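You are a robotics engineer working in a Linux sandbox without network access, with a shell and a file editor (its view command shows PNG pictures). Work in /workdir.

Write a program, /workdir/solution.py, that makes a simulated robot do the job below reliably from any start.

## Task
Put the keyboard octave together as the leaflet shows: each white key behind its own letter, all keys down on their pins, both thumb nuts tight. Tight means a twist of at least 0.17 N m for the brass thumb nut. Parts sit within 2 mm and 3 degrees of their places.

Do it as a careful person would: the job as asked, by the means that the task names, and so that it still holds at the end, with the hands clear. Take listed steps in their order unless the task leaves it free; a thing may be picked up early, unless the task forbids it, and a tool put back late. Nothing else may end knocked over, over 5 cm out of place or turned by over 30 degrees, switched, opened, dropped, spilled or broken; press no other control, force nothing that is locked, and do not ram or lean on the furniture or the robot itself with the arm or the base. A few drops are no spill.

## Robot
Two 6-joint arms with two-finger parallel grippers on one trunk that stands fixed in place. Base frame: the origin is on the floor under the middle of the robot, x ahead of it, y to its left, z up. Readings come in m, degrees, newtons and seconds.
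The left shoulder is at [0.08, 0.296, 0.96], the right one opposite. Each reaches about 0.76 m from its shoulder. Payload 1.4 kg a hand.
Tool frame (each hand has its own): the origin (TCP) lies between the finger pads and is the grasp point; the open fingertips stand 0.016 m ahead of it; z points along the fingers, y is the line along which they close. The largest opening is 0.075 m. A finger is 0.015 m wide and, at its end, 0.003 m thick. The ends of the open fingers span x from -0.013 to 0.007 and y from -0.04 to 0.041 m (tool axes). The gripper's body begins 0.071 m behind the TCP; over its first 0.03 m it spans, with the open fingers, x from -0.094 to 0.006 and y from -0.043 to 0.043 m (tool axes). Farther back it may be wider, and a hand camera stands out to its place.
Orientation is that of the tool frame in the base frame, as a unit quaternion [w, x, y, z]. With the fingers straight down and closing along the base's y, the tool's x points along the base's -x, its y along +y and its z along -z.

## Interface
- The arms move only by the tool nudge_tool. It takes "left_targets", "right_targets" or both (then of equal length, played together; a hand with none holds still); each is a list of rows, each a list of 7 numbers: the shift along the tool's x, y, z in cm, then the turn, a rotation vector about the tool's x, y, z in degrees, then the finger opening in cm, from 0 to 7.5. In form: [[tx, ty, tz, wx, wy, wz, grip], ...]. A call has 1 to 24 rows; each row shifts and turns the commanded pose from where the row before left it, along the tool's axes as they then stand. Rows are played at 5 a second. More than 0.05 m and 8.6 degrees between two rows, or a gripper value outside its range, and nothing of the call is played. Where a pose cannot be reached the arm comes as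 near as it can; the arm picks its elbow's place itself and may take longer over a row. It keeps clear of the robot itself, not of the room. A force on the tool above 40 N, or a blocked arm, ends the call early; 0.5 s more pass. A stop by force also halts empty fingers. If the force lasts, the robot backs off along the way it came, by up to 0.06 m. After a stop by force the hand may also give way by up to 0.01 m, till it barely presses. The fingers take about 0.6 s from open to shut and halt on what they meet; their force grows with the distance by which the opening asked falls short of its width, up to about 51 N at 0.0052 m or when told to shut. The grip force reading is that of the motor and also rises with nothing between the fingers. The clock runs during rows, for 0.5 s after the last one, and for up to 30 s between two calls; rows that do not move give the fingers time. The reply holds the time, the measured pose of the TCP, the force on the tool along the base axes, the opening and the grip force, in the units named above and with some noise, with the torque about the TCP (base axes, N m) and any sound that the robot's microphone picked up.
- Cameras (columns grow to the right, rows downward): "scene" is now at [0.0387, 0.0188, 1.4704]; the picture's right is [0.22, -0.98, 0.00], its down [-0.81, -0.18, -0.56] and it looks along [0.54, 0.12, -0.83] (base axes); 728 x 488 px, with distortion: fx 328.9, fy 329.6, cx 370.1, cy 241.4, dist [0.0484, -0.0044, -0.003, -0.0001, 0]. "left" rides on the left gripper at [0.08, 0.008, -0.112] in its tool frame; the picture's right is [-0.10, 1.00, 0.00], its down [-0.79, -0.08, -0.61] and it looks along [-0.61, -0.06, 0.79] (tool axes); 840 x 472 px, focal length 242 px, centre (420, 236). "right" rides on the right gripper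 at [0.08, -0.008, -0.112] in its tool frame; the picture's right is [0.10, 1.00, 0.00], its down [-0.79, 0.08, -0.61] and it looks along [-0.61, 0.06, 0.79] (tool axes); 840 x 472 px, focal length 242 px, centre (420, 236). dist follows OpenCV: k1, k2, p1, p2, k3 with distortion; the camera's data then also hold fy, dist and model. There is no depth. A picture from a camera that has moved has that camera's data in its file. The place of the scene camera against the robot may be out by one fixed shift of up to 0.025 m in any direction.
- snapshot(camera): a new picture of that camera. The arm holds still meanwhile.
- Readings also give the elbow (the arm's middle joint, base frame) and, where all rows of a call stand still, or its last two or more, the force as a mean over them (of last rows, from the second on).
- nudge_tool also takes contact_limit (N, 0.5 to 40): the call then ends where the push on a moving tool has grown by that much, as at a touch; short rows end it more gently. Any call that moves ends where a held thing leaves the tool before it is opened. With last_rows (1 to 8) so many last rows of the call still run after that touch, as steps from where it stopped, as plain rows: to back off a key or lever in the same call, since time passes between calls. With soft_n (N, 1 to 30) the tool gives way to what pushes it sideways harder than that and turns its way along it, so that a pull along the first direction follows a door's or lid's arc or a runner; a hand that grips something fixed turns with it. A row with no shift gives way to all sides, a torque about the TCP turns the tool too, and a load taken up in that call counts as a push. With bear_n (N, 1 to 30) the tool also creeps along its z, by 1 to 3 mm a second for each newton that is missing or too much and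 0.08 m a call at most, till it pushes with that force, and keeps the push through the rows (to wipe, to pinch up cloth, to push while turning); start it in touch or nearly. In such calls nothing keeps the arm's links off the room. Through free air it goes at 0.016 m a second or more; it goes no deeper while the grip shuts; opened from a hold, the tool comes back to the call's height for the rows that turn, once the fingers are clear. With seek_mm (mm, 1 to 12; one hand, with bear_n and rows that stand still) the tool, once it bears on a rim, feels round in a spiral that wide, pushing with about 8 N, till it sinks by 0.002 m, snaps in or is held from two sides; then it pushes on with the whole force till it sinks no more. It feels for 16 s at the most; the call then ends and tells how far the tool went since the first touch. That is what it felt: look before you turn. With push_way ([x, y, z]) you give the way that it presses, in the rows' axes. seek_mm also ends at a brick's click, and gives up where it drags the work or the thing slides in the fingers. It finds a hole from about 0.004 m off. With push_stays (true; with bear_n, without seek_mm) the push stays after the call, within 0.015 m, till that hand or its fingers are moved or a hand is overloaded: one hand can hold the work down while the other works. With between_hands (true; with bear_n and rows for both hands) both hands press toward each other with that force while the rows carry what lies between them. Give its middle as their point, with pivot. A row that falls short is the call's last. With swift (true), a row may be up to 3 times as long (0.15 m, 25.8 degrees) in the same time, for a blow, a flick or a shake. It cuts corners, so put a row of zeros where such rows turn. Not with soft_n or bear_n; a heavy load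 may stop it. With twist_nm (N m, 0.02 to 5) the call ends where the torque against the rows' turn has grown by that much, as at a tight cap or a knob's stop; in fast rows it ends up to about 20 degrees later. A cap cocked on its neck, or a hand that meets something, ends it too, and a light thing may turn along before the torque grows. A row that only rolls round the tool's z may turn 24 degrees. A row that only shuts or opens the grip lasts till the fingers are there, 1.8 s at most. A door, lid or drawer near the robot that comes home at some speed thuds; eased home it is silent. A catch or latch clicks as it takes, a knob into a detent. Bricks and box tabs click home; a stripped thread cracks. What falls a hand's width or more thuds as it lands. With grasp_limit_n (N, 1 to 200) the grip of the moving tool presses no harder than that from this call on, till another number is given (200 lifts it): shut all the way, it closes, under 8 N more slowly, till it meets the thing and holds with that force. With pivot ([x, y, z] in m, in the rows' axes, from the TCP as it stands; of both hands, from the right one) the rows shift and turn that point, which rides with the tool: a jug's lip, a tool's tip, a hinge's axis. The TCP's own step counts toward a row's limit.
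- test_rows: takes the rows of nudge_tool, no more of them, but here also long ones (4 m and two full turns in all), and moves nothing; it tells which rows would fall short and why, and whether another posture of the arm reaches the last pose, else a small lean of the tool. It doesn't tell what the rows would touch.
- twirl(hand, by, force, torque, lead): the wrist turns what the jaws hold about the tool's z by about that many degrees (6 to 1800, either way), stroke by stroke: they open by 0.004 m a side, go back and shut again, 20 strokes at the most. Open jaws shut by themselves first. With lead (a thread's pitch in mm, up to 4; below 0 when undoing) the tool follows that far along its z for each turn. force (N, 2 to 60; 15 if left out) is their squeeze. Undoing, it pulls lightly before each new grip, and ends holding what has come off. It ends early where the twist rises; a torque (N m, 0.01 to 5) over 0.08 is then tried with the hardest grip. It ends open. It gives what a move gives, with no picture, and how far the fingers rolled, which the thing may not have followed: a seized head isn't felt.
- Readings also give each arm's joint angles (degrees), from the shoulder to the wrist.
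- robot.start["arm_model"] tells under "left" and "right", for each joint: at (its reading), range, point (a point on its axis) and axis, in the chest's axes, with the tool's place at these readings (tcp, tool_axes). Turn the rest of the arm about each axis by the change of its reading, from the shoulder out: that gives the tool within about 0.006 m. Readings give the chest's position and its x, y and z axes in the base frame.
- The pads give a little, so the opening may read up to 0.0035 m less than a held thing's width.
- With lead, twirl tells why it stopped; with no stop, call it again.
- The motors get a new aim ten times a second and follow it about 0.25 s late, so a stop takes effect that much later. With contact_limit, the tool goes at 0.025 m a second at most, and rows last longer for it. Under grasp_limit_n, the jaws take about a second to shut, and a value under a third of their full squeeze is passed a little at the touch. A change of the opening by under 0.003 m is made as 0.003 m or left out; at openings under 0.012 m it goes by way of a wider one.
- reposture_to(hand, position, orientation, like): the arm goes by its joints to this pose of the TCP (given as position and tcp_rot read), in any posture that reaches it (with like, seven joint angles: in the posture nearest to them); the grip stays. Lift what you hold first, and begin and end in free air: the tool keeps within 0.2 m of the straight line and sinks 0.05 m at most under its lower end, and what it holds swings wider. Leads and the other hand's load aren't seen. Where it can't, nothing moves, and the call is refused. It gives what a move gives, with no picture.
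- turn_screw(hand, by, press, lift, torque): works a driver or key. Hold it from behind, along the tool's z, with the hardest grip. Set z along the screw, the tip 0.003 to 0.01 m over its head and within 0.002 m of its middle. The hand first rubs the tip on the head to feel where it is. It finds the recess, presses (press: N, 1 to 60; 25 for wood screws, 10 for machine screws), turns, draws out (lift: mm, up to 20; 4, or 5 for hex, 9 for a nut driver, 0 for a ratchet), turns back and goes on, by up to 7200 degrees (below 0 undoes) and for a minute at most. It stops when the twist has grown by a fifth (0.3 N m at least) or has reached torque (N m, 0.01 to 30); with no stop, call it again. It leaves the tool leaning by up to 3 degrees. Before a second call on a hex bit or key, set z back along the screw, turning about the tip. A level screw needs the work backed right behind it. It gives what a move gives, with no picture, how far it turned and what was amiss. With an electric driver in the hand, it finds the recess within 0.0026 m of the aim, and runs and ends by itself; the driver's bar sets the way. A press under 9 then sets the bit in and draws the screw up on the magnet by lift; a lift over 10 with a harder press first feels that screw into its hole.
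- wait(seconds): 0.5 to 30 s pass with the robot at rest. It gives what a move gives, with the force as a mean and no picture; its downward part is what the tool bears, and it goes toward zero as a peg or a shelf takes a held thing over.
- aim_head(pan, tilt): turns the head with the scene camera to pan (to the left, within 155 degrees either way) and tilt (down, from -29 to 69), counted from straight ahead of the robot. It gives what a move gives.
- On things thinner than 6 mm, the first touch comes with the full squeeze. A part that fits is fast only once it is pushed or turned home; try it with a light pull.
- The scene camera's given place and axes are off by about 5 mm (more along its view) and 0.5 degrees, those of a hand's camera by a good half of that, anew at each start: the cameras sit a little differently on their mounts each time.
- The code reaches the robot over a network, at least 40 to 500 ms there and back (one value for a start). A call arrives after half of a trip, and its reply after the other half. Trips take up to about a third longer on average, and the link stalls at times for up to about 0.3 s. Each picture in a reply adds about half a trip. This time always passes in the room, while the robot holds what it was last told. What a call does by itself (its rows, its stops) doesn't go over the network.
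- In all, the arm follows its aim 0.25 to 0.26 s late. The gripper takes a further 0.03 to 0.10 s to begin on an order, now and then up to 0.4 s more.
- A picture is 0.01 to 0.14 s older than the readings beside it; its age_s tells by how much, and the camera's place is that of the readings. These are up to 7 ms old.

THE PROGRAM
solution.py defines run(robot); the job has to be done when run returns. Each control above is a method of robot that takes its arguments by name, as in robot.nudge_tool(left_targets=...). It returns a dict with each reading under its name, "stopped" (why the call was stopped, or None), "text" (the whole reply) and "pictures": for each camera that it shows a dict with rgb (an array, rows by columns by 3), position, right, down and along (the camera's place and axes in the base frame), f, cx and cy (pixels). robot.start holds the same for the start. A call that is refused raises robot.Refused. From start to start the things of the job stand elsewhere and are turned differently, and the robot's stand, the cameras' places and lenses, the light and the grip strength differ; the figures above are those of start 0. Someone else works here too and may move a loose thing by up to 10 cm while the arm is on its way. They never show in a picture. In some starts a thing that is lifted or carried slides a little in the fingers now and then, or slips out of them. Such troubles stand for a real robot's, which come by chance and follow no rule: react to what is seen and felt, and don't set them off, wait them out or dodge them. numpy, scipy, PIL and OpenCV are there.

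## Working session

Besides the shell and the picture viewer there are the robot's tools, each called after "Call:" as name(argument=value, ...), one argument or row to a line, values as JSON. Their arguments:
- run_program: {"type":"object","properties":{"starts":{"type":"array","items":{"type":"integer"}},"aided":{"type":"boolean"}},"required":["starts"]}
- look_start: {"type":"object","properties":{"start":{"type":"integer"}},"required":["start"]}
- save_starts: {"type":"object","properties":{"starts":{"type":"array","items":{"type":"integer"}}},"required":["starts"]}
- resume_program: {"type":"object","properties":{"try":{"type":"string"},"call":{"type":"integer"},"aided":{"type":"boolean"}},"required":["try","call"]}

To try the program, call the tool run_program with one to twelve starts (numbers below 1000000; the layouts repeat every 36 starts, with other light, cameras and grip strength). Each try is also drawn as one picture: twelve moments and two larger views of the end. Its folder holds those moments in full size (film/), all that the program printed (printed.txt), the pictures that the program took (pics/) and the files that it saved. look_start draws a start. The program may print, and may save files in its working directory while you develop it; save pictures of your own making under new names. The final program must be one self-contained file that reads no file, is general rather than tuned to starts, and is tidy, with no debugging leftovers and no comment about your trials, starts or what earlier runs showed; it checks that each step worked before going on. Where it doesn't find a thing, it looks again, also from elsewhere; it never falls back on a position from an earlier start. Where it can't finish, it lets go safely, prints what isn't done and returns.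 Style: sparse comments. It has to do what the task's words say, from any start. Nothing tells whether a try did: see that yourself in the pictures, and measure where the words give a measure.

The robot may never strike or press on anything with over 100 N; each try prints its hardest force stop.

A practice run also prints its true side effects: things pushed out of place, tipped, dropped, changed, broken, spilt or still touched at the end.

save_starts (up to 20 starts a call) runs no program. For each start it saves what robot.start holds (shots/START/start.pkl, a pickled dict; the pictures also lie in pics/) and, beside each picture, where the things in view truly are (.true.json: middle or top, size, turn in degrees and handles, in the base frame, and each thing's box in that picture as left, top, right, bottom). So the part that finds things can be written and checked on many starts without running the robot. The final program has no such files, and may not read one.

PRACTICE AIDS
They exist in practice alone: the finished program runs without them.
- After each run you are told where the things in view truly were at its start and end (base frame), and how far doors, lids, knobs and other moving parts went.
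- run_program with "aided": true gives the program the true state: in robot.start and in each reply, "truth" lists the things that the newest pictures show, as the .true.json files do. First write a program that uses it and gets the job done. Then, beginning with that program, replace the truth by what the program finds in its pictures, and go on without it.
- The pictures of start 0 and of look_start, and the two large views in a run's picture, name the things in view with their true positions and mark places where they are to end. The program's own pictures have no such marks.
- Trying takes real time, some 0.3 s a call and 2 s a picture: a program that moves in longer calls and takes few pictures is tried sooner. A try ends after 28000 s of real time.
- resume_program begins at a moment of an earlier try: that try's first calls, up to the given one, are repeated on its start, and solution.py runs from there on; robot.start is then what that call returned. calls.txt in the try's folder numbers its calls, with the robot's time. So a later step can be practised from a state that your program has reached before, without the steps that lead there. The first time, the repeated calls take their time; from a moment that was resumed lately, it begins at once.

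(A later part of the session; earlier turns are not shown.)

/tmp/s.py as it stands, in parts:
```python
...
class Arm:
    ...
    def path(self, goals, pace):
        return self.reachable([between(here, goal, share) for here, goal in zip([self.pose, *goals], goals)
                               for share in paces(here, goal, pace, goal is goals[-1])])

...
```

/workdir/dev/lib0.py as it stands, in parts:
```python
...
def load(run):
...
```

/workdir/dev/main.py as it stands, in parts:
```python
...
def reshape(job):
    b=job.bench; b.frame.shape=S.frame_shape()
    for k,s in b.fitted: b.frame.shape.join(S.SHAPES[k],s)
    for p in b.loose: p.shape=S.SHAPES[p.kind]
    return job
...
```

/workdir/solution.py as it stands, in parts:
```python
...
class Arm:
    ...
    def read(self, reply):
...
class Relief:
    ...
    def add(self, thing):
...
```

Call:
run_program(
  starts=[78,79,80,81,82,84,85,86,89,90,91,92],
)

```text
start 78: the program ran to its end; ended at 1870 s after 857 calls; force stops 0; side effects: none; picture: runs/041_start78/film.png
truly, at the start (base frame, m): red dot key middle [0.365, 0.18, 0.748], turned -90.0 degrees; orange dot key middle [0.618, 0.243, 0.748], turned -70.0 degrees; yellow dot key middle [0.492, 0.319, 0.748], turned -85.0 degrees; green dot key middle [0.359, 0.119, 0.748], turned -88.0 degrees; teal dot key middle [0.542, 0.178, 0.748], turned -91.0 degrees; blue dot key middle [0.546, 0.123, 0.748], turned -86.0 degrees; purple dot key middle [0.391, 0.242, 0.748], turned -107.0 degrees; black key middle [0.363, -0.18, 0.754], turned -88.0 degrees; black key middle [0.335, -0.233, 0.754], turned -96.0 degrees; black key middle [0.411, -0.294, 0.754], turned -90.0 degrees; black key middle [0.346,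 -0.329, 0.754], turned -85.0 degrees; black key middle [0.445, -0.382, 0.754], turned -90.0 degrees; cheek block middle [0.514, -0.2, 0.751], turned -76.0 degrees; cheek block middle [0.645, -0.426, 0.751], turned 95.0 degrees; stop rail middle [0.355, -0.047, 0.746], turned -77.0 degrees; brass thumb nut middle [0.603, -0.35, 0.747], turned -70.0 degrees
truly, at the end (base frame, m): red dot key middle [0.44, 0.037, 0.773], turned -89.0 degrees; orange dot key middle [0.439, 0.013, 0.773], turned -89.0 degrees; yellow dot key middle [0.441, -0.01, 0.773], turned -89.0 degrees; green dot key middle [0.441, -0.033, 0.773], turned -89.0 degrees; teal dot key middle [0.441, -0.057, 0.773], turned -89.0 degrees; blue dot key middle [0.442, -0.081, 0.773], turned -89.0 degrees; purple dot key middle [0.442, -0.104, 0.773], turned -89.0 degrees; black key middle [0.465, -0.041, 0.779], turned -89.0 degrees; black key middle [0.464, 0.029, 0.779], turned -89.0 degrees; black key middle [0.465, -0.068, 0.779], turned -89.0 degrees; black key middle [0.464, 0.0, 0.779], turned -89.0 degrees; black key middle [0.466, -0.094, 0.779], turned -89.0 degrees; cheek block middle [0.444, 0.064, 0.772], turned -89.0 degrees; cheek block middle [0.447, -0.131, 0.772], turned 91.0 degrees; stop rail middle [0.505, -0.032, 0.788], turned -90.0 degrees; brass thumb nut middle [0.507, -0.13, 0.801], turned -69.0 degrees
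Looking again: the left arm stopped (stopped in row 9 (left hand): the held thing left the tool; the commanded pose is now the measured one).
The keyboard octave is together, and both thumb nuts are tight.

start 79: the program ran to its end; ended at 2153 s after 1228 calls; force stops 0; side effects: none; picture: runs/041_start79/film.png
truly, at the start (base frame, m): red dot key middle [0.316, 0.25, 0.748], turned -89.0 degrees; orange dot key middle [0.573, 0.301, 0.748], turned -97.0 degrees; yellow dot key middle [0.318, 0.351, 0.748], turned -86.0 degrees; green dot key middle [0.315, 0.196, 0.748], turned -82.0 degrees; teal dot key middle [0.494, 0.248, 0.748], turned -90.0 degrees; blue dot key middle [0.506, 0.194, 0.748], turned -91.0 degrees; purple dot key middle [0.336, 0.3, 0.748], turned -95.0 degrees; black key middle [0.312, -0.153, 0.754], turned -94.0 degrees; black key middle [0.379, -0.19, 0.754], turned -87.0 degrees; black key middle [0.307, -0.245, 0.754], turned -92.0 degrees; black key middle [0.295, -0.285, 0.754], turned -85.0 degrees; black key middle [0.387, -0.347, 0.754], turned -67.0 degrees; cheek block middle [0.647, -0.352, 0.751], turned -159.0 degrees; cheek block middle [0.523, -0.168, 0.751], turned -107.0 degrees; stop rail middle [0.294, 0.042, 0.746], turned -70.0 degrees; brass thumb nut middle [0.412, -0.281, 0.747], turned -71.0 degrees
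truly, at the end (base frame, m): red dot key middle [0.46, 0.09, 0.773], turned -91.0 degrees; orange dot key middle [0.46, 0.066, 0.773], turned -90.0 degrees; yellow dot key middle [0.46, 0.043, 0.773], turned -91.0 degrees; green dot key middle [0.46, 0.02, 0.773], turned -90.0 degrees; teal dot key middle [0.459, -0.004, 0.773], turned -91.0 degrees; blue dot key middle [0.459, -0.027, 0.773], turned -91.0 degrees; purple dot key middle [0.459, -0.051, 0.773], turned -90.0 degrees; black key middle [0.484, 0.081, 0.779], turned -90.0 degrees; black key middle [0.484, 0.052, 0.779], turned -91.0 degrees; black key middle [0.483, -0.016, 0.779], turned -91.0 degrees; black key middle [0.483, -0.042, 0.779], turned -90.0 degrees; black key middle [0.483, 0.011, 0.779], turned -90.0 degrees; cheek block middle [0.463, -0.078, 0.772], turned -90.0 degrees; cheek block middle [0.465, 0.118, 0.772], turned -91.0 degrees; stop rail middle [0.524, 0.019, 0.788], turned -91.0 degrees; brass thumb nut middle [0.523, -0.078, 0.801], turned -9.0 degrees
Looking again: the left arm stopped (stopped in row 5 (left hand): the held thing left the tool; the commanded pose is now the measured one).
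Looking again: the black key can't be made out in the fingers.
Looking again: the right arm can't reach along its way.
The keyboard octave is together, and both thumb nuts are tight.

start 80: the program ran to its end; ended at 1979 s after 1094 calls; force stops 0; side effects: none; picture: runs/041_start80/film.png
truly, at the start (base frame, m): red dot key middle [0.419, 0.334, 0.748], turned -94.0 degrees; orange dot key middle [0.664, 0.419, 0.748], turned -108.0 degrees; yellow dot key middle [0.433, 0.453, 0.748], turned -96.0 degrees; green dot key middle [0.408, 0.284, 0.748], turned -90.0 degrees; teal dot key middle [0.607, 0.35, 0.748], turned -84.0 degrees; blue dot key middle [0.618, 0.29, 0.748], turned -94.0 degrees; purple dot key middle [0.438, 0.386, 0.748], turned -97.0 degrees; black key middle [0.402, -0.045, 0.754], turned -97.0 degrees; black key middle [0.419, -0.09, 0.754], turned -85.0 degrees; black key middle [0.417, -0.133, 0.754], turned -94.0 degrees; black key middle [0.401, -0.17, 0.754], turned -85.0 degrees; black key middle [0.406, -0.223, 0.754], turned -77.0 degrees; cheek block middle [0.601, -0.053, 0.751], turned 99.0 degrees; cheek block middle [0.581, -0.11, 0.751], turned -91.0 degrees; stop rail middle [0.353, 0.126, 0.746], turned -97.0 degrees; brass thumb nut middle [0.553, -0.227, 0.747], turned -102.0 degrees
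truly, at the end (base frame, m): red dot key middle [0.491, 0.192, 0.773], turned -92.0 degrees; orange dot key middle [0.49, 0.169, 0.773], turned -92.0 degrees; yellow dot key middle [0.49, 0.145, 0.773], turned -92.0 degrees; green dot key middle [0.489, 0.122, 0.773], turned -92.0 degrees; teal dot key middle [0.488, 0.099, 0.773], turned -92.0 degrees; blue dot key middle [0.487, 0.075, 0.773], turned -92.0 degrees; purple dot key middle [0.486, 0.052, 0.773], turned -92.0 degrees; black key middle [0.514, 0.183, 0.779], turned -92.0 degrees; black key middle [0.513, 0.113, 0.779], turned -92.0 degrees; black key middle [0.514, 0.153, 0.779], turned -92.0 degrees; black key middle [0.511, 0.087, 0.779], turned -92.0 degrees; black key middle [0.51, 0.06, 0.779], turned -92.0 degrees; cheek block middle [0.49, 0.025, 0.772], turned 88.0 degrees; cheek block middle [0.497, 0.219, 0.772], turned -92.0 degrees; stop rail middle [0.553, 0.12, 0.788], turned -92.0 degrees; brass thumb nut middle [0.557, 0.218, 0.801], turned -22.0 degrees
Looking again: the left arm stopped (stopped in row 7 (left hand): the held thing left the tool; the commanded pose is now the measured one).
Looking again: the right arm stopped (stopped in row 7 (right hand): the held thing left the tool; the commanded pose is now the measured one).
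Looking again: the right arm stopped (stopped in row 6 (right hand): the held thing left the tool; the commanded pose is now the measured one).
The keyboard octave is together, and both thumb nuts are tight.

start 81: the program ran to its end; ended at 1628 s after 864 calls; force stops 0; side effects: none; picture: runs/041_start81/film.png
truly, at the start (base frame, m): red dot key middle [0.37, 0.232, 0.748], turned -88.0 degrees; orange dot key middle [0.632, 0.318, 0.748], turned -78.0 degrees; yellow dot key middle [0.352, 0.366, 0.748], turned -93.0 degrees; green dot key middle [0.392, 0.184, 0.748], turned -86.0 degrees; teal dot key middle [0.545, 0.246, 0.748], turned -93.0 degrees; blue dot key middle [0.577, 0.187, 0.748], turned -95.0 degrees; purple dot key middle [0.362, 0.318, 0.748], turned -94.0 degrees; black key middle [0.478, -0.148, 0.754], turned -70.0 degrees; black key middle [0.328, -0.135, 0.754], turned -95.0 degrees; black key middle [0.361, -0.216, 0.754], turned -110.0 degrees; black key middle [0.396, -0.271, 0.754], turned -96.0 degrees; black key middle [0.401, -0.358, 0.754], turned -90.0 degrees; cheek block middle [0.635, -0.043, 0.751], turned 173.0 degrees; cheek block middle [0.576, -0.215, 0.751], turned -80.0 degrees; stop rail middle [0.326, 0.029, 0.746], turned 85.0 degrees; brass thumb nut middle [0.512, -0.279, 0.747], turned -108.0 degrees
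truly, at the end (base frame, m): red dot key middle [0.466, 0.092, 0.773], turned -91.0 degrees; orange dot key middle [0.467, 0.069, 0.773], turned -90.0 degrees; yellow dot key middle [0.466, 0.045, 0.773], turned -91.0 degrees; green dot key middle [0.466, 0.022, 0.773], turned -91.0 degrees; teal dot key middle [0.466, -0.002, 0.773], turned -91.0 degrees; blue dot key middle [0.465, -0.024, 0.773], turned -91.0 degrees; purple dot key middle [0.465, -0.048, 0.773], turned -91.0 degrees; black key middle [0.489, -0.04, 0.779], turned -91.0 degrees; black key middle [0.49, 0.084, 0.779], turned -90.0 degrees; black key middle [0.49, 0.054, 0.779], turned -90.0 degrees; black key middle [0.49, 0.013, 0.779], turned -90.0 degrees; black key middle [0.49, -0.013, 0.779], turned -90.0 degrees; cheek block middle [0.469, -0.076, 0.772], turned 89.0 degrees; cheek block middle [0.471, 0.119, 0.772], turned -91.0 degrees; stop rail middle [0.531, 0.021, 0.788], turned 89.0 degrees; brass thumb nut middle [0.532, 0.119, 0.801], turned 1.0 degrees
The keyboard octave is together, and both thumb nuts are tight.

start 82: the program ran to its end; ended at 1568 s after 872 calls; force stops 0; side effects: none; picture: runs/041_start82/film.png
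truly, at the start (base frame, m): red dot key middle [0.405, 0.194, 0.748], turned -98.0 degrees; orange dot key middle [0.628, 0.254, 0.748], turned -93.0 degrees; yellow dot key middle [0.476, 0.306, 0.748], turned -97.0 degrees; green dot key middle [0.422, 0.133, 0.748], turned -90.0 degrees; teal dot key middle [0.605, 0.202, 0.748], turned -89.0 degrees; blue dot key middle [0.614, 0.132, 0.748], turned -94.0 degrees; purple dot key middle [0.417, 0.253, 0.748], turned -94.0 degrees; black key middle [0.4, -0.204, 0.754], turned -90.0 degrees; black key middle [0.427, -0.246, 0.754], turned -91.0 degrees; black key middle [0.409, -0.285, 0.754], turned -79.0 degrees; black key middle [0.382, -0.332, 0.754], turned -88.0 degrees; black key middle [0.526, -0.411, 0.754], turned -110.0 degrees; cheek block middle [0.587, -0.189, 0.751], turned -87.0 degrees; cheek block middle [0.607, -0.24, 0.751], turned -88.0 degrees; stop rail middle [0.388, -0.064, 0.746], turned 105.0 degrees; brass thumb nut middle [0.501, -0.317, 0.747], turned -87.0 degrees
truly, at the end (base frame, m): red dot key middle [0.467, 0.038, 0.773], turned -90.0 degrees; orange dot key middle [0.468, 0.014, 0.773], turned -89.0 degrees; yellow dot key middle [0.468, -0.009, 0.773], turned -89.0 degrees; green dot key middle [0.469, -0.033, 0.773], turned -89.0 degrees; teal dot key middle [0.469, -0.056, 0.773], turned -89.0 degrees; blue dot key middle [0.469, -0.08, 0.773], turned -89.0 degrees; purple dot key middle [0.469, -0.103, 0.773], turned -89.0 degrees; black key middle [0.492, 0.0, 0.779], turned -89.0 degrees; black key middle [0.493, -0.067, 0.779], turned -89.0 degrees; black key middle [0.492, -0.041, 0.779], turned -89.0 degrees; black key middle [0.491, 0.029, 0.779], turned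 -89.0 degrees; black key middle [0.493, -0.094, 0.779], turned -89.0 degrees; cheek block middle [0.471, 0.065, 0.772], turned -89.0 degrees; cheek block middle [0.474, -0.13, 0.772], turned -89.0 degrees; stop rail middle [0.533, -0.031, 0.788], turned 91.0 degrees; brass thumb nut middle [0.532, 0.066, 0.801], turned -33.0 degrees
Looking again: the stop rail is not where it was.
The keyboard octave is together, and both thumb nuts are tight.

start 84: the program ran to its end; ended at 1600 s after 897 calls; force stops 0; side effects: none; picture: runs/041_start84/film.png
truly, at the start (base frame, m): red dot key middle [0.33, 0.193, 0.748], turned -90.0 degrees; orange dot key middle [0.521, 0.273, 0.748], turned -110.0 degrees; yellow dot key middle [0.312, 0.31, 0.748], turned -102.0 degrees; green dot key middle [0.336, 0.151, 0.748], turned -88.0 degrees; teal dot key middle [0.517, 0.18, 0.748], turned -89.0 degrees; blue dot key middle [0.51, 0.123, 0.748], turned -96.0 degrees; purple dot key middle [0.341, 0.238, 0.748], turned -85.0 degrees; black key middle [0.294, -0.199, 0.754], turned -85.0 degrees; black key middle [0.285, -0.245, 0.754], turned -97.0 degrees; black key middle [0.304, -0.296, 0.754], turned -90.0 degrees; black key middle [0.311, -0.324, 0.754], turned -90.0 degrees; black key middle [0.361, -0.381, 0.754], turned -114.0 degrees; cheek block middle [0.649, -0.328, 0.751], turned -73.0 degrees; cheek block middle [0.501, -0.244, 0.751], turned -96.0 degrees; stop rail middle [0.282, -0.01, 0.746], turned -94.0 degrees; brass thumb nut middle [0.419, -0.299, 0.747], turned -94.0 degrees
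truly, at the end (base frame, m): red dot key middle [0.46, 0.04, 0.773], turned -90.0 degrees; orange dot key middle [0.46, 0.017, 0.773], turned -91.0 degrees; yellow dot key middle [0.46, -0.006, 0.773], turned -91.0 degrees; green dot key middle [0.46, -0.03, 0.773], turned -91.0 degrees; teal dot key middle [0.46, -0.053, 0.773], turned -91.0 degrees; blue dot key middle [0.46, -0.077, 0.773], turned -91.0 degrees; purple dot key middle [0.459, -0.101, 0.773], turned -90.0 degrees; black key middle [0.484, -0.039, 0.779], turned -91.0 degrees; black key middle [0.483, -0.092, 0.779], turned -90.0 degrees; black key middle [0.484, 0.031, 0.779], turned -91.0 degrees; black key middle [0.484, 0.002, 0.779], turned -91.0 degrees; black key middle [0.484, -0.065, 0.779], turned -91.0 degrees; cheek block middle [0.463, -0.127, 0.772], turned -91.0 degrees; cheek block middle [0.465, 0.067, 0.772], turned -91.0 degrees; stop rail middle [0.524, -0.03, 0.788], turned -91.0 degrees; brass thumb nut middle [0.526, 0.067, 0.801], turned -11.0 degrees
Looking again: the left camera doesn't make out the frame.
The keyboard octave is together, and both thumb nuts are tight.

start 85: the program ran to its end; ended at 1973 s after 983 calls; force stops 0; side effects: none; picture: runs/041_start85/film.png
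truly, at the start (base frame, m): red dot key middle [0.483, 0.188, 0.748], turned -89.0 degrees; orange dot key middle [0.659, 0.288, 0.748], turned -103.0 degrees; yellow dot key middle [0.493, 0.3, 0.748], turned -100.0 degrees; green dot key middle [0.502, 0.131, 0.748], turned -92.0 degrees; teal dot key middle [0.658, 0.192, 0.748], turned -95.0 degrees; blue dot key middle [0.673, 0.134, 0.748], turned -90.0 degrees; purple dot key middle [0.459, 0.246, 0.748], turned -87.0 degrees; black key middle [0.449, -0.201, 0.754], turned -94.0 degrees; black key middle [0.461, -0.238, 0.754], turned -90.0 degrees; black key middle [0.458, -0.289, 0.754], turned -85.0 degrees; black key middle [0.458, -0.332, 0.754], turned -87.0 degrees; black key middle [0.491, -0.416, 0.754], turned -80.0 degrees; cheek block middle [0.604, -0.201, 0.751], turned -71.0 degrees; cheek block middle [0.682, -0.288, 0.751], turned -97.0 degrees; stop rail middle [0.471, -0.06, 0.746], turned -95.0 degrees; brass thumb nut middle [0.547, -0.314, 0.747], turned -92.0 degrees
truly, at the end (base frame, m): red dot key middle [0.465, 0.042, 0.773], turned -88.0 degrees; orange dot key middle [0.466, 0.019, 0.773], turned -88.0 degrees; yellow dot key middle [0.467, -0.005, 0.773], turned -88.0 degrees; green dot key middle [0.468, -0.028, 0.773], turned -88.0 degrees; teal dot key middle [0.469, -0.052, 0.773], turned -88.0 degrees; blue dot key middle [0.47, -0.076, 0.773], turned -88.0 degrees; purple dot key middle [0.47, -0.099, 0.773], turned -88.0 degrees; black key middle [0.49, 0.034, 0.779], turned -88.0 degrees; black key middle [0.493, -0.063, 0.779], turned -88.0 degrees; black key middle [0.49, 0.004, 0.779], turned -88.0 degrees; black key middle [0.492, -0.037, 0.779], turned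 -89.0 degrees; black key middle [0.494, -0.089, 0.779], turned -88.0 degrees; cheek block middle [0.469, 0.069, 0.772], turned -88.0 degrees; cheek block middle [0.476, -0.126, 0.772], turned -88.0 degrees; stop rail middle [0.533, -0.027, 0.788], turned -88.0 degrees; brass thumb nut middle [0.529, 0.071, 0.801], turned -84.0 degrees
The keyboard octave is together, and both thumb nuts are tight.

start 86: the program ran to its end; ended at 2170 s after 1079 calls; force stops 0; side effects: none; picture: runs/041_start86/film.png
truly, at the start (base frame, m): red dot key middle [0.43, 0.243, 0.748], turned -90.0 degrees; orange dot key middle [0.62, 0.303, 0.748], turned -98.0 degrees; yellow dot key middle [0.473, 0.371, 0.748], turned -88.0 degrees; green dot key middle [0.411, 0.192, 0.748], turned -87.0 degrees; teal dot key middle [0.669, 0.24, 0.748], turned -90.0 degrees; blue dot key middle [0.61, 0.17, 0.748], turned -87.0 degrees; purple dot key middle [0.411, 0.311, 0.748], turned -93.0 degrees; black key middle [0.383, -0.132, 0.754], turned -60.0 degrees; black key middle [0.431, -0.186, 0.754], turned -92.0 degrees; black key middle [0.437, -0.226, 0.754], turned -98.0 degrees; black key middle [0.414, -0.266, 0.754], turned -87.0 degrees; black key middle [0.447, -0.356, 0.754], turned -71.0 degrees; cheek block middle [0.737, -0.345, 0.751], turned 32.0 degrees; cheek block middle [0.576, -0.193, 0.751], turned -55.0 degrees; stop rail middle [0.377, 0.039, 0.746], turned -110.0 degrees; brass thumb nut middle [0.521, -0.302, 0.747], turned -118.0 degrees
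truly, at the end (base frame, m): red dot key middle [0.464, 0.093, 0.773], turned -93.0 degrees; orange dot key middle [0.463, 0.07, 0.773], turned -93.0 degrees; yellow dot key middle [0.462, 0.046, 0.773], turned -93.0 degrees; green dot key middle [0.461, 0.024, 0.773], turned -93.0 degrees; teal dot key middle [0.46, 0.0, 0.773], turned -93.0 degrees; blue dot key middle [0.459, -0.023, 0.773], turned -93.0 degrees; purple dot key middle [0.458, -0.047, 0.773], turned -93.0 degrees; black key middle [0.487, 0.084, 0.779], turned -93.0 degrees; black key middle [0.485, 0.014, 0.779], turned -92.0 degrees; black key middle [0.483, -0.013, 0.779], turned -93.0 degrees; black key middle [0.486, 0.055, 0.779], turned -93.0 degrees; black key middle [0.482, -0.039, 0.779], turned -93.0 degrees; cheek block middle [0.461, -0.074, 0.772], turned 87.0 degrees; cheek block middle [0.47, 0.12, 0.772], turned -92.0 degrees; stop rail middle [0.526, 0.021, 0.788], turned -93.0 degrees; brass thumb nut middle [0.53, 0.118, 0.801], turned -16.0 degrees
The keyboard octave is together, and both thumb nuts are tight.

start 89: the program ran to its end; ended at 1724 s after 1052 calls; force stops 0; side effects: none; picture: runs/041_start89/film.png
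truly, at the start (base frame, m): red dot key middle [0.327, 0.241, 0.748], turned -100.0 degrees; orange dot key middle [0.612, 0.309, 0.748], turned -94.0 degrees; yellow dot key middle [0.396, 0.349, 0.748], turned -87.0 degrees; green dot key middle [0.33, 0.19, 0.748], turned -90.0 degrees; teal dot key middle [0.513, 0.24, 0.748], turned -88.0 degrees; blue dot key middle [0.505, 0.178, 0.748], turned -88.0 degrees; purple dot key middle [0.34, 0.306, 0.748], turned -89.0 degrees; black key middle [0.304, -0.122, 0.754], turned -86.0 degrees; black key middle [0.309, -0.18, 0.754], turned -95.0 degrees; black key middle [0.309, -0.227, 0.754], turned -104.0 degrees; black key middle [0.349, -0.272, 0.754], turned -89.0 degrees; black key middle [0.333, -0.368, 0.754], turned -85.0 degrees; cheek block middle [0.465, -0.197, 0.751], turned -112.0 degrees; cheek block middle [0.566, -0.378, 0.751], turned -84.0 degrees; stop rail middle [0.276, 0.051, 0.746], turned 109.0 degrees; brass thumb nut middle [0.443, -0.306, 0.747], turned -98.0 degrees
truly, at the end (base frame, m): red dot key middle [0.461, 0.091, 0.773], turned -90.0 degrees; orange dot key middle [0.46, 0.067, 0.773], turned -90.0 degrees; yellow dot key middle [0.46, 0.044, 0.773], turned -90.0 degrees; green dot key middle [0.46, 0.02, 0.773], turned -90.0 degrees; teal dot key middle [0.46, -0.004, 0.773], turned -91.0 degrees; blue dot key middle [0.46, -0.027, 0.773], turned -90.0 degrees; purple dot key middle [0.46, -0.051, 0.773], turned -91.0 degrees; black key middle [0.484, 0.082, 0.779], turned -90.0 degrees; black key middle [0.484, -0.016, 0.779], turned -91.0 degrees; black key middle [0.483, -0.042, 0.779], turned -90.0 degrees; black key middle [0.483, 0.011, 0.779], turned -91.0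 degrees; black key middle [0.484, 0.052, 0.779], turned -90.0 degrees; cheek block middle [0.466, 0.117, 0.772], turned -91.0 degrees; cheek block middle [0.465, -0.078, 0.772], turned -91.0 degrees; stop rail middle [0.525, 0.02, 0.788], turned 90.0 degrees; brass thumb nut middle [0.526, 0.117, 0.801], turned -15.0 degrees
The keyboard octave is together, and both thumb nuts are tight.

start 90: the program ran to its end; ended at 1735 s after 950 calls; force stops 0; side effects: none; picture: runs/041_start90/film.png
truly, at the start (base frame, m): red dot key middle [0.354, 0.336, 0.748], turned -86.0 degrees; orange dot key middle [0.562, 0.396, 0.748], turned -90.0 degrees; yellow dot key middle [0.426, 0.451, 0.748], turned -83.0 degrees; green dot key middle [0.38, 0.29, 0.748], turned -90.0 degrees; teal dot key middle [0.57, 0.345, 0.748], turned -98.0 degrees; blue dot key middle [0.551, 0.27, 0.748], turned -86.0 degrees; purple dot key middle [0.389, 0.391, 0.748], turned -94.0 degrees; black key middle [0.39, -0.037, 0.754], turned -69.0 degrees; black key middle [0.353, -0.092, 0.754], turned -101.0 degrees; black key middle [0.361, -0.131, 0.754], turned -90.0 degrees; black key middle [0.425, -0.17, 0.754], turned -101.0 degrees; black key middle [0.388, -0.263, 0.754], turned -113.0 degrees; cheek block middle [0.577, -0.048, 0.751], turned -87.0 degrees; cheek block middle [0.619, -0.194, 0.751], turned 162.0 degrees; stop rail middle [0.355, 0.147, 0.746], turned -79.0 degrees; brass thumb nut middle [0.467, -0.226, 0.747], turned -102.0 degrees
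truly, at the end (base frame, m): red dot key middle [0.47, 0.192, 0.773], turned -90.0 degrees; orange dot key middle [0.469, 0.168, 0.773], turned -90.0 degrees; yellow dot key middle [0.469, 0.145, 0.773], turned -90.0 degrees; green dot key middle [0.469, 0.121, 0.773], turned -90.0 degrees; teal dot key middle [0.47, 0.098, 0.773], turned -90.0 degrees; blue dot key middle [0.469, 0.074, 0.773], turned -90.0 degrees; purple dot key middle [0.469, 0.05, 0.773], turned -90.0 degrees; black key middle [0.493, 0.154, 0.779], turned -90.0 degrees; black key middle [0.492, 0.059, 0.779], turned -91.0 degrees; black key middle [0.494, 0.183, 0.779], turned -90.0 degrees; black key middle [0.493, 0.086, 0.779], turned -90.0 degrees; black key middle [0.493, 0.113, 0.779], turned -90.0 degrees; cheek block middle [0.475, 0.219, 0.772], turned -90.0 degrees; cheek block middle [0.474, 0.024, 0.772], turned 90.0 degrees; stop rail middle [0.534, 0.12, 0.788], turned -90.0 degrees; brass thumb nut middle [0.535, 0.218, 0.801], turned 38.0 degrees
The keyboard octave is together, and both thumb nuts are tight.

start 91: the program ran to its end; ended at 1748 s after 932 calls; force stops 0; side effects: none; picture: runs/041_start91/film.png
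truly, at the start (base frame, m): red dot key middle [0.378, 0.144, 0.748], turned -94.0 degrees; orange dot key middle [0.576, 0.194, 0.748], turned -93.0 degrees; yellow dot key middle [0.409, 0.266, 0.748], turned -88.0 degrees; green dot key middle [0.362, 0.081, 0.748], turned -90.0 degrees; teal dot key middle [0.562, 0.136, 0.748], turned -83.0 degrees; blue dot key middle [0.549, 0.071, 0.748], turned -92.0 degrees; purple dot key middle [0.394, 0.211, 0.748], turned -95.0 degrees; black key middle [0.364, -0.226, 0.754], turned -97.0 degrees; black key middle [0.388, -0.288, 0.754], turned -79.0 degrees; black key middle [0.341, -0.334, 0.754], turned -84.0 degrees; black key middle [0.354, -0.383, 0.754], turned -89.0 degrees; black key middle [0.491, -0.484, 0.754], turned -84.0 degrees; cheek block middle [0.536, -0.265, 0.751], turned -94.0 degrees; cheek block middle [0.593, -0.33, 0.751], turned -80.0 degrees; stop rail middle [0.309, -0.077, 0.746], turned -86.0 degrees; brass thumb nut middle [0.551, -0.432, 0.747], turned -83.0 degrees
truly, at the end (base frame, m): red dot key middle [0.476, -0.011, 0.773], turned -90.0 degrees; orange dot key middle [0.476, -0.035, 0.773], turned -89.0 degrees; yellow dot key middle [0.476, -0.058, 0.773], turned -90.0 degrees; green dot key middle [0.476, -0.081, 0.773], turned -90.0 degrees; teal dot key middle [0.476, -0.105, 0.773], turned -90.0 degrees; blue dot key middle [0.477, -0.129, 0.773], turned -90.0 degrees; purple dot key middle [0.476, -0.152, 0.773], turned -90.0 degrees; black key middle [0.5, -0.09, 0.779], turned -89.0 degrees; black key middle [0.501, -0.117, 0.779], turned -90.0 degrees; black key middle [0.5, -0.02, 0.779], turned -90.0 degrees; black key middle [0.5, -0.049, 0.779], turned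 -90.0 degrees; black key middle [0.501, -0.143, 0.779], turned -89.0 degrees; cheek block middle [0.481, 0.016, 0.772], turned -89.0 degrees; cheek block middle [0.481, -0.18, 0.772], turned -90.0 degrees; stop rail middle [0.542, -0.081, 0.788], turned -90.0 degrees; brass thumb nut middle [0.542, -0.179, 0.801], turned -66.0 degrees
The keyboard octave is together, and both thumb nuts are tight.

start 92: the program ran to its end; ended at 1915 s after 1058 calls; force stops 0; side effects: none; picture: runs/041_start92/film.png
truly, at the start (base frame, m): red dot key middle [0.393, 0.291, 0.748], turned -98.0 degrees; orange dot key middle [0.578, 0.36, 0.748], turned -87.0 degrees; yellow dot key middle [0.416, 0.413, 0.748], turned -83.0 degrees; green dot key middle [0.371, 0.226, 0.748], turned -88.0 degrees; teal dot key middle [0.563, 0.296, 0.748], turned -87.0 degrees; blue dot key middle [0.554, 0.228, 0.748], turned -88.0 degrees; purple dot key middle [0.358, 0.353, 0.748], turned -86.0 degrees; black key middle [0.345, -0.102, 0.754], turned -95.0 degrees; black key middle [0.386, -0.142, 0.754], turned -97.0 degrees; black key middle [0.382, -0.195, 0.754], turned -91.0 degrees; black key middle [0.397, -0.239, 0.754], turned -90.0 degrees; black key middle [0.476, -0.321, 0.754], turned -97.0 degrees; cheek block middle [0.533, -0.104, 0.751], turned -100.0 degrees; cheek block middle [0.644, -0.263, 0.751], turned -154.0 degrees; stop rail middle [0.33, 0.04, 0.746], turned 73.0 degrees; brass thumb nut middle [0.479, -0.272, 0.747], turned -84.0 degrees
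truly, at the end (base frame, m): red dot key middle [0.447, 0.141, 0.773], turned -91.0 degrees; orange dot key middle [0.446, 0.118, 0.773], turned -91.0 degrees; yellow dot key middle [0.446, 0.094, 0.773], turned -91.0 degrees; green dot key middle [0.445, 0.071, 0.773], turned -91.0 degrees; teal dot key middle [0.445, 0.048, 0.773], turned -91.0 degrees; blue dot key middle [0.445, 0.024, 0.773], turned -91.0 degrees; purple dot key middle [0.444, 0.001, 0.773], turned -91.0 degrees; black key middle [0.47, 0.132, 0.779], turned -91.0 degrees; black key middle [0.469, 0.062, 0.779], turned -92.0 degrees; black key middle [0.47, 0.103, 0.779], turned -91.0 degrees; black key middle [0.469, 0.035, 0.779], turned -92.0 degrees; black key middle [0.468, 0.009, 0.779], turned -91.0 degrees; cheek block middle [0.452, 0.168, 0.772], turned -91.0 degrees; cheek block middle [0.448, -0.027, 0.772], turned -91.0 degrees; stop rail middle [0.51, 0.07, 0.788], turned 89.0 degrees; brass thumb nut middle [0.512, 0.167, 0.801], turned 73.0 degrees
Looking again: the right camera doesn't make out the frame.
Looking again: the cheek block is not where it was.
Looking again: the thumb nut is not where it was.
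The keyboard octave is together, and both thumb nuts are tight.
```

```bash
cd /workdir && ls runs/041_start78 runs/041_start78/film | head -40 && tail -5 runs/041_start78/calls.txt | cut -c1-200 && python - <<'E'
import glob,os,cv2,numpy as np
tiles=[]
for d in sorted(glob.glob('runs/041_start*')):
    ps=sorted((f for f in glob.glob(d+'/pics/*.png') if 'scene' not in f),key=lambda f:int(os.path.basename(f).split('_')[0]))
    im=cv2.imread(ps[-1])[::-1,::-1][100:440,90:750].copy()
    cv2.putText(im,d[-7:]+' '+os.path.basename(ps[-1]),(5,20),0,0.6,(0,255,255),2); tiles.append(im)
cv2.imwrite('/tmp/a.png',np.vstack([np.hstack(tiles[i:i+3]) for i in range(0,12,3)]))
E
```

```text
runs/041_start78:
calls.txt
film
film.png
pics
printed.txt
solution.py

runs/041_start78/film:
00_0s.png
01_74s.png
02_120s.png
03_193s.png
04_309s.png
05_482s.png
06_667s.png
07_915s.png
08_1132s.png
09_1400s.png
10_1617s.png
11_1870s.png
853 1857.9 s nudge_tool
854 1860.4 s nudge_tool
855 1865.0 s nudge_tool
856 1869.3 s nudge_tool
857 1869.8 s snapshot
```

View /tmp/a.png

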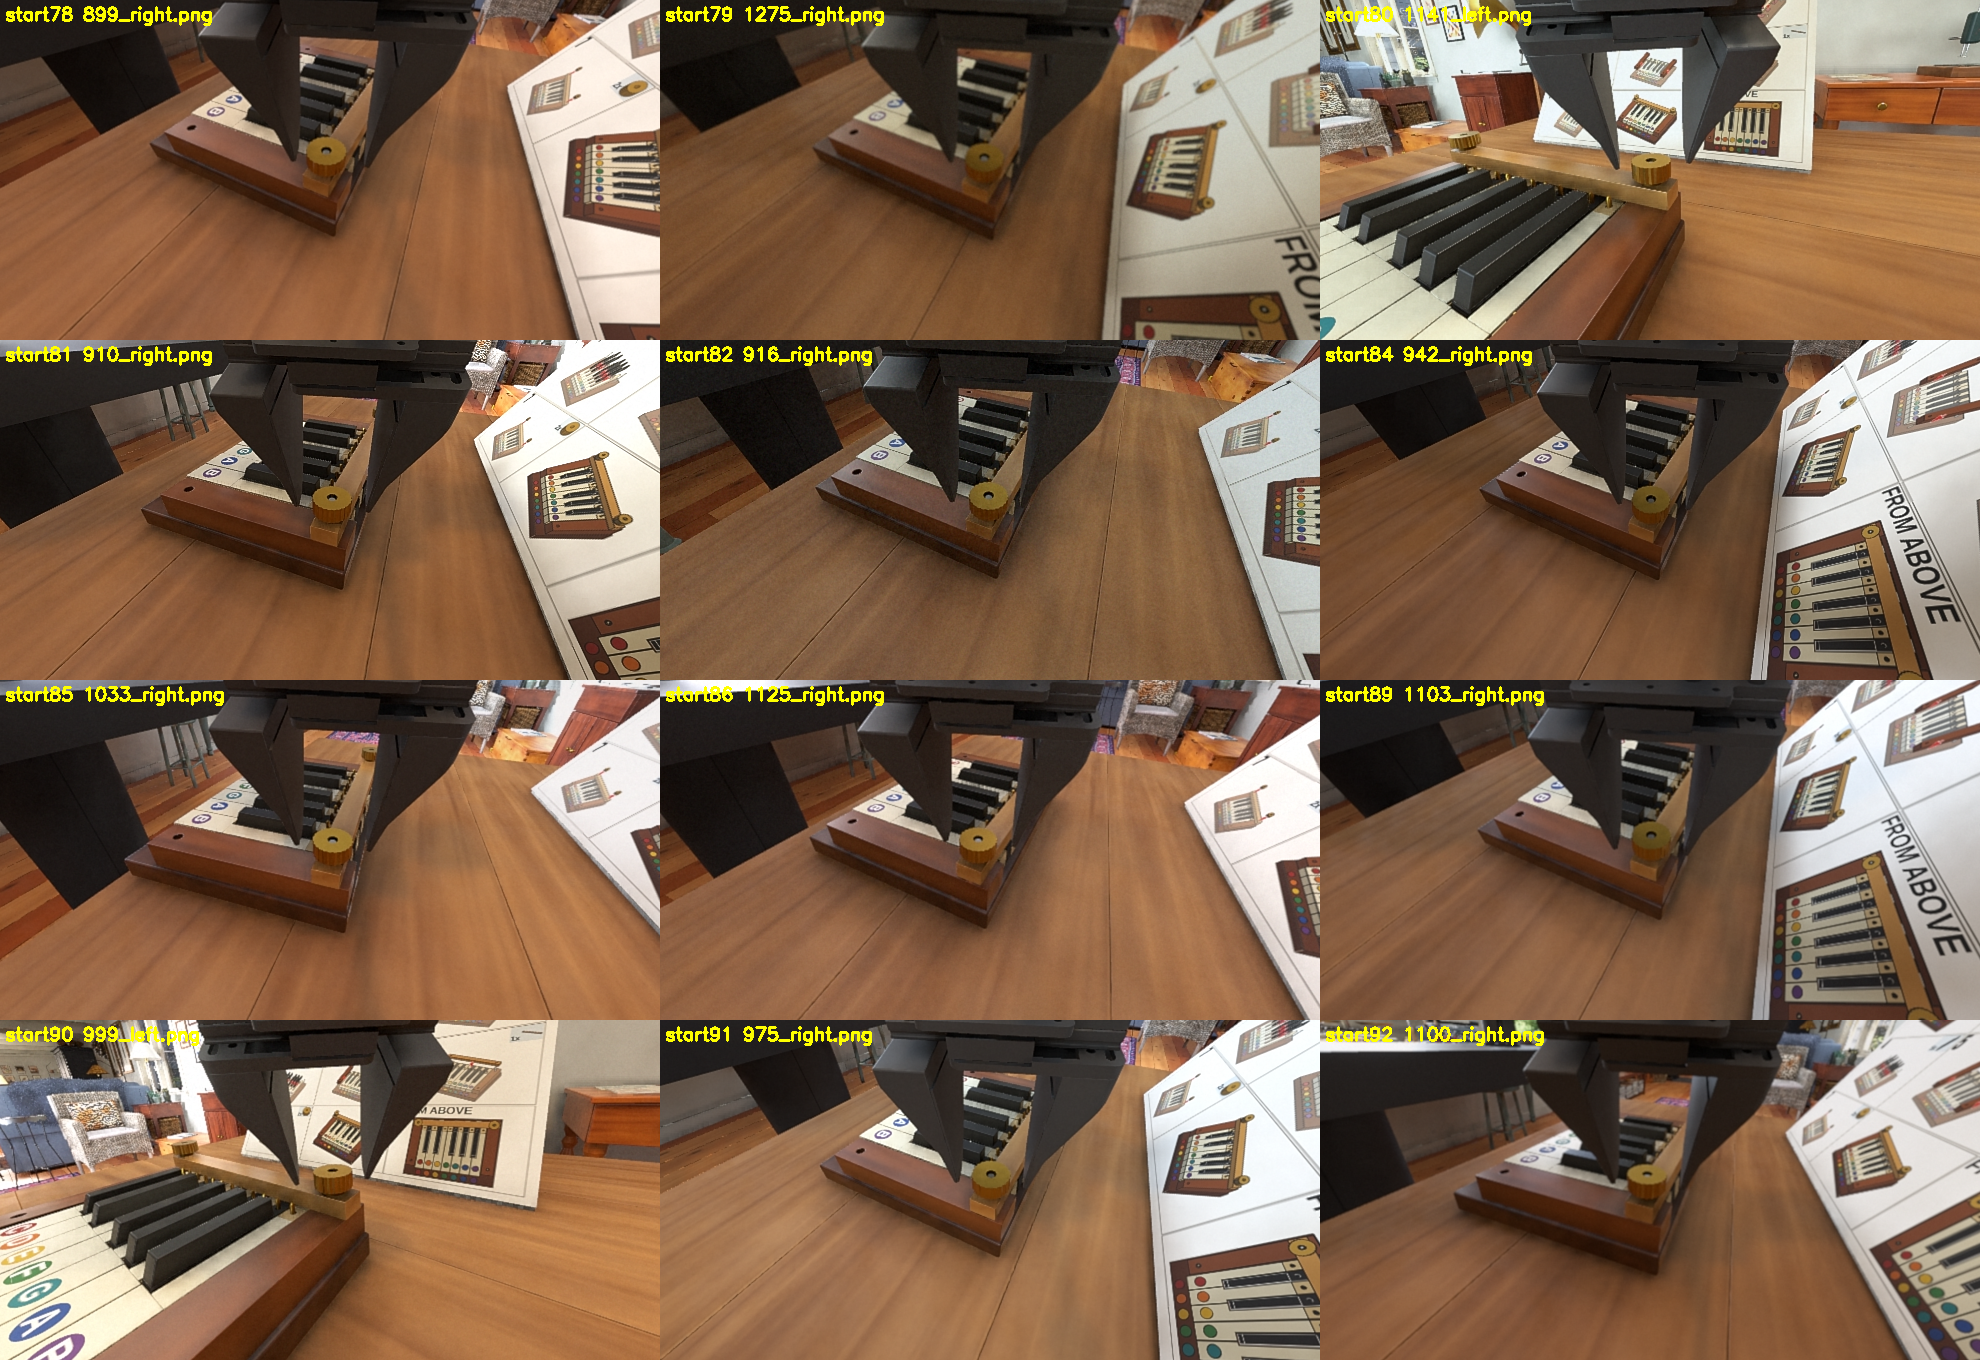

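```bash
cd /workdir && cmp solution.py runs/041_start78/solution.py && echo same-file && python - <<'E'
import glob,os,cv2,numpy as np,json
tiles=[]
num=lambda f:int(os.path.basename(f).split('_')[0])
for d in sorted(glob.glob('runs/041_start*')):
    ps=sorted(glob.glob(d+'/pics/*.png'),key=num)
    # last hand picture that looks at the left stud and is followed by a scene picture
    last=json.load(open(ps[-2][:-4]+'.json'))
    ends=[a for a,b in zip(ps,ps[1:]) if 'scene' in b and 'scene' not in a]
    f=ends[-2]
    if d.endswith('92'): print([os.path.basename(e) for e in ends]); f=ends[-3]
    im=cv2.imread(f)[::-1,::-1][130:370,240:600]; im=cv2.resize(im,None,fx=1.3,fy=1.3,interpolation=cv2.INTER_CUBIC)
    cv2.putText(im,d[-7:]+' '+os.path.basename(f),(5,20),0,0.6,(0,255,255),2); tiles.append(im)
cv2.imwrite('/tmp/a.png',np.vstack([np.hstack(tiles[i:i+4]) for i in range(0,12,4)]))
E
python - <<'E'
import numpy as np
src=open('/workdir/solution.py').read(); S={}; exec(src,S)
# end truth of run 041 (mm): white keys C..B, black keys, cheeks, rail
T={78:"440 37 439 13 441 -10 441 -33 441 -57 442 -81 442 -104 465 -41 464 29 465 -68 464 0 466 -94 444 64 447 -131 505 -32",
79:"460 90 460 66 460 43 460 20 459 -4 459 -27 459 -51 484 81 484 52 483 -16 483 -42 483 11 463 -78 465 118 524 19",
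80:"491 192 490 169 490 145 489 122 488 99 487 75 486 52 514 183 513 113 514 153 511 87 510 60 490 25 497 219 553 120",
81:"466 92 467 69 466 45 466 22 466 -2 465 -24 465 -48 489 -40 490 84 490 54 490 13 490 -13 469 -76 471 119 531 21",
82:"467 38 468 14 468 -9 469 -33 469 -56 469 -80 469 -103 492 0 493 -67 492 -41 491 29 493 -94 471 65 474 -130 533 -31",
84:"460 40 460 17 460 -6 460 -30 460 -53 460 -77 459 -101 484 -39 483 -92 484 31 484 2 484 -65 463 -127 465 67 524 -30",
85:"465 42 466 19 467 -5 468 -28 469 -52 470 -76 470 -99 490 34 493 -63 490 4 492 -37 494 -89 469 69 476 -126 533 -27",
86:"464 93 463 70 462 46 461 24 460 0 459 -23 458 -47 487 84 485 14 483 -13 486 55 482 -39 461 -74 470 120 526 21",
89:"461 91 460 67 460 44 460 20 460 -4 460 -27 460 -51 484 82 484 -16 483 -42 483 11 484 52 466 117 465 -78 525 20",
90:"470 192 469 168 469 145 469 121 470 98 469 74 469 50 493 154 492 59 494 183 493 86 493 113 475 219 474 24 534 120",
91:"476 -11 476 -35 476 -58 476 -81 476 -105 477 -129 476 -152 500 -90 501 -117 500 -20 500 -49 501 -143 481 16 481 -180 542 -81",
92:"447 141 446 118 446 94 445 71 445 48 445 24 444 1 470 132 469 62 470 103 469 35 468 9 452 168 448 -27 510 70"}
ref=np.array([S['apply'](seat,(np.vstack(S['SHAPES'][k].corners).min(0)+np.vstack(S['SHAPES'][k].corners).max(0))/2)[:2] for _,k,seat in S['seats']()[:15]]); r=ref@[1,1j]; r-=r.mean()
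for s,t in T.items():
    p=np.array(t.split(),float).reshape(-1,2); p[7:12]=p[7:12][np.argsort(-p[7:12,1])]; p[12:14]=p[12:14][np.argsort(-p[12:14,1])]
    z=p@[1,1j]; z-=z.mean(); u=(z*r.conj()).sum(); print(s,'worst %.1f mm'%np.abs(z-r*u/abs(u)).max(),end='; ')
E
```

```text
same-file
['000_right.png', '021_left.png', '041_right.png', '061_right.png', '092_left.png', '586_left.png', '653_right.png', '800_left.png', '914_left.png', '1100_right.png']
78 worst 1.2 mm; 79 worst 0.9 mm; 80 worst 1.1 mm; 81 worst 1.2 mm; 82 worst 1.0 mm; 84 worst 1.4 mm; 85 worst 0.8 mm; 86 worst 1.2 mm; 89 worst 0.9 mm; 90 worst 1.1 mm; 91 worst 1.0 mm; 92 worst 0.9 mm; 
```

View /tmp/a.png

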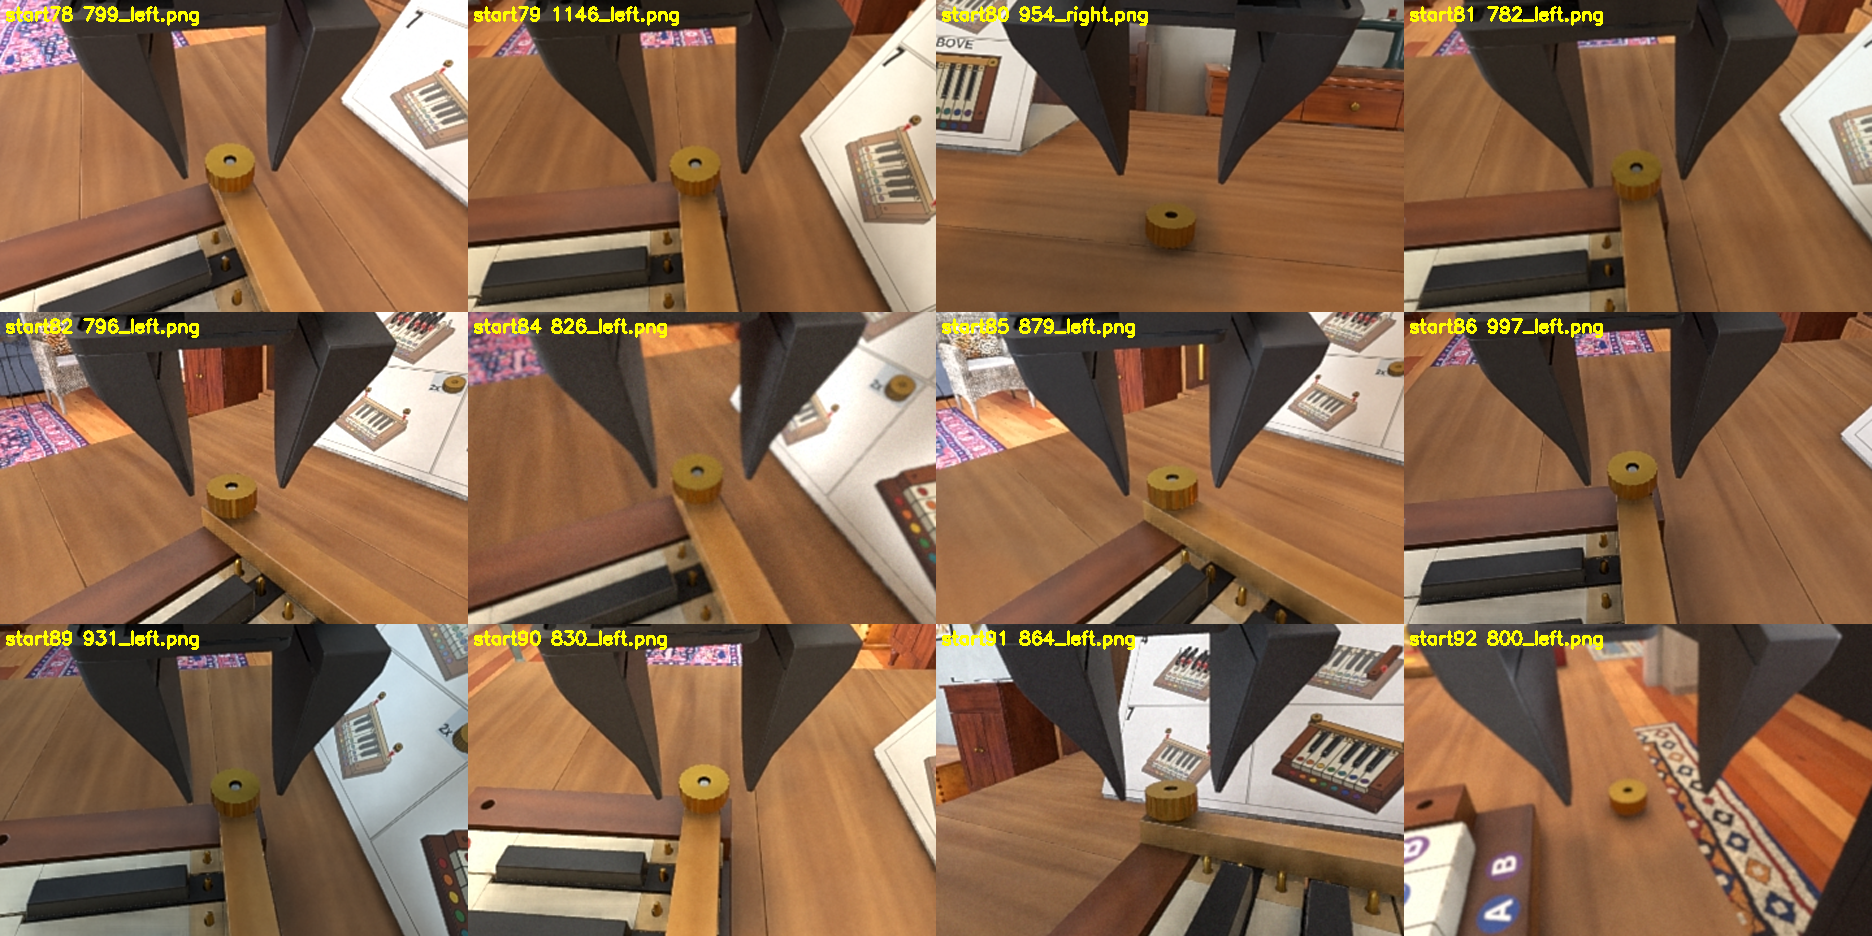

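```bash
cd /workdir && python - <<'E'
import ast,re
s=open('solution.py').read(); t=ast.parse(s); names=set()
for n in ast.walk(t):
    if isinstance(n,(ast.FunctionDef,ast.ClassDef)): names.add(n.name)
for n in t.body:
    if isinstance(n,ast.Assign): names|={x.id for tg in n.targets for x in ast.walk(tg) if isinstance(x,ast.Name)}
    if isinstance(n,(ast.Import,ast.ImportFrom)): names|={a.asname or a.name for a in n.names}
print('unused:',[n for n in names if len(re.findall(r'\b'+n+r'\b',s))<2 and not n.startswith('__')])
print('suspect:',re.findall(r'.*(?:truth|\bopen\(|/workdir|sleep|TODO|start \d).*',s)); print(len(s.splitlines()),'lines')
E
cmp solution.py runs/041_start92/solution.py && echo "identical to the tested file"
```

```text
unused: ['run']
suspect: []
2540 lines
identical to the tested file
```

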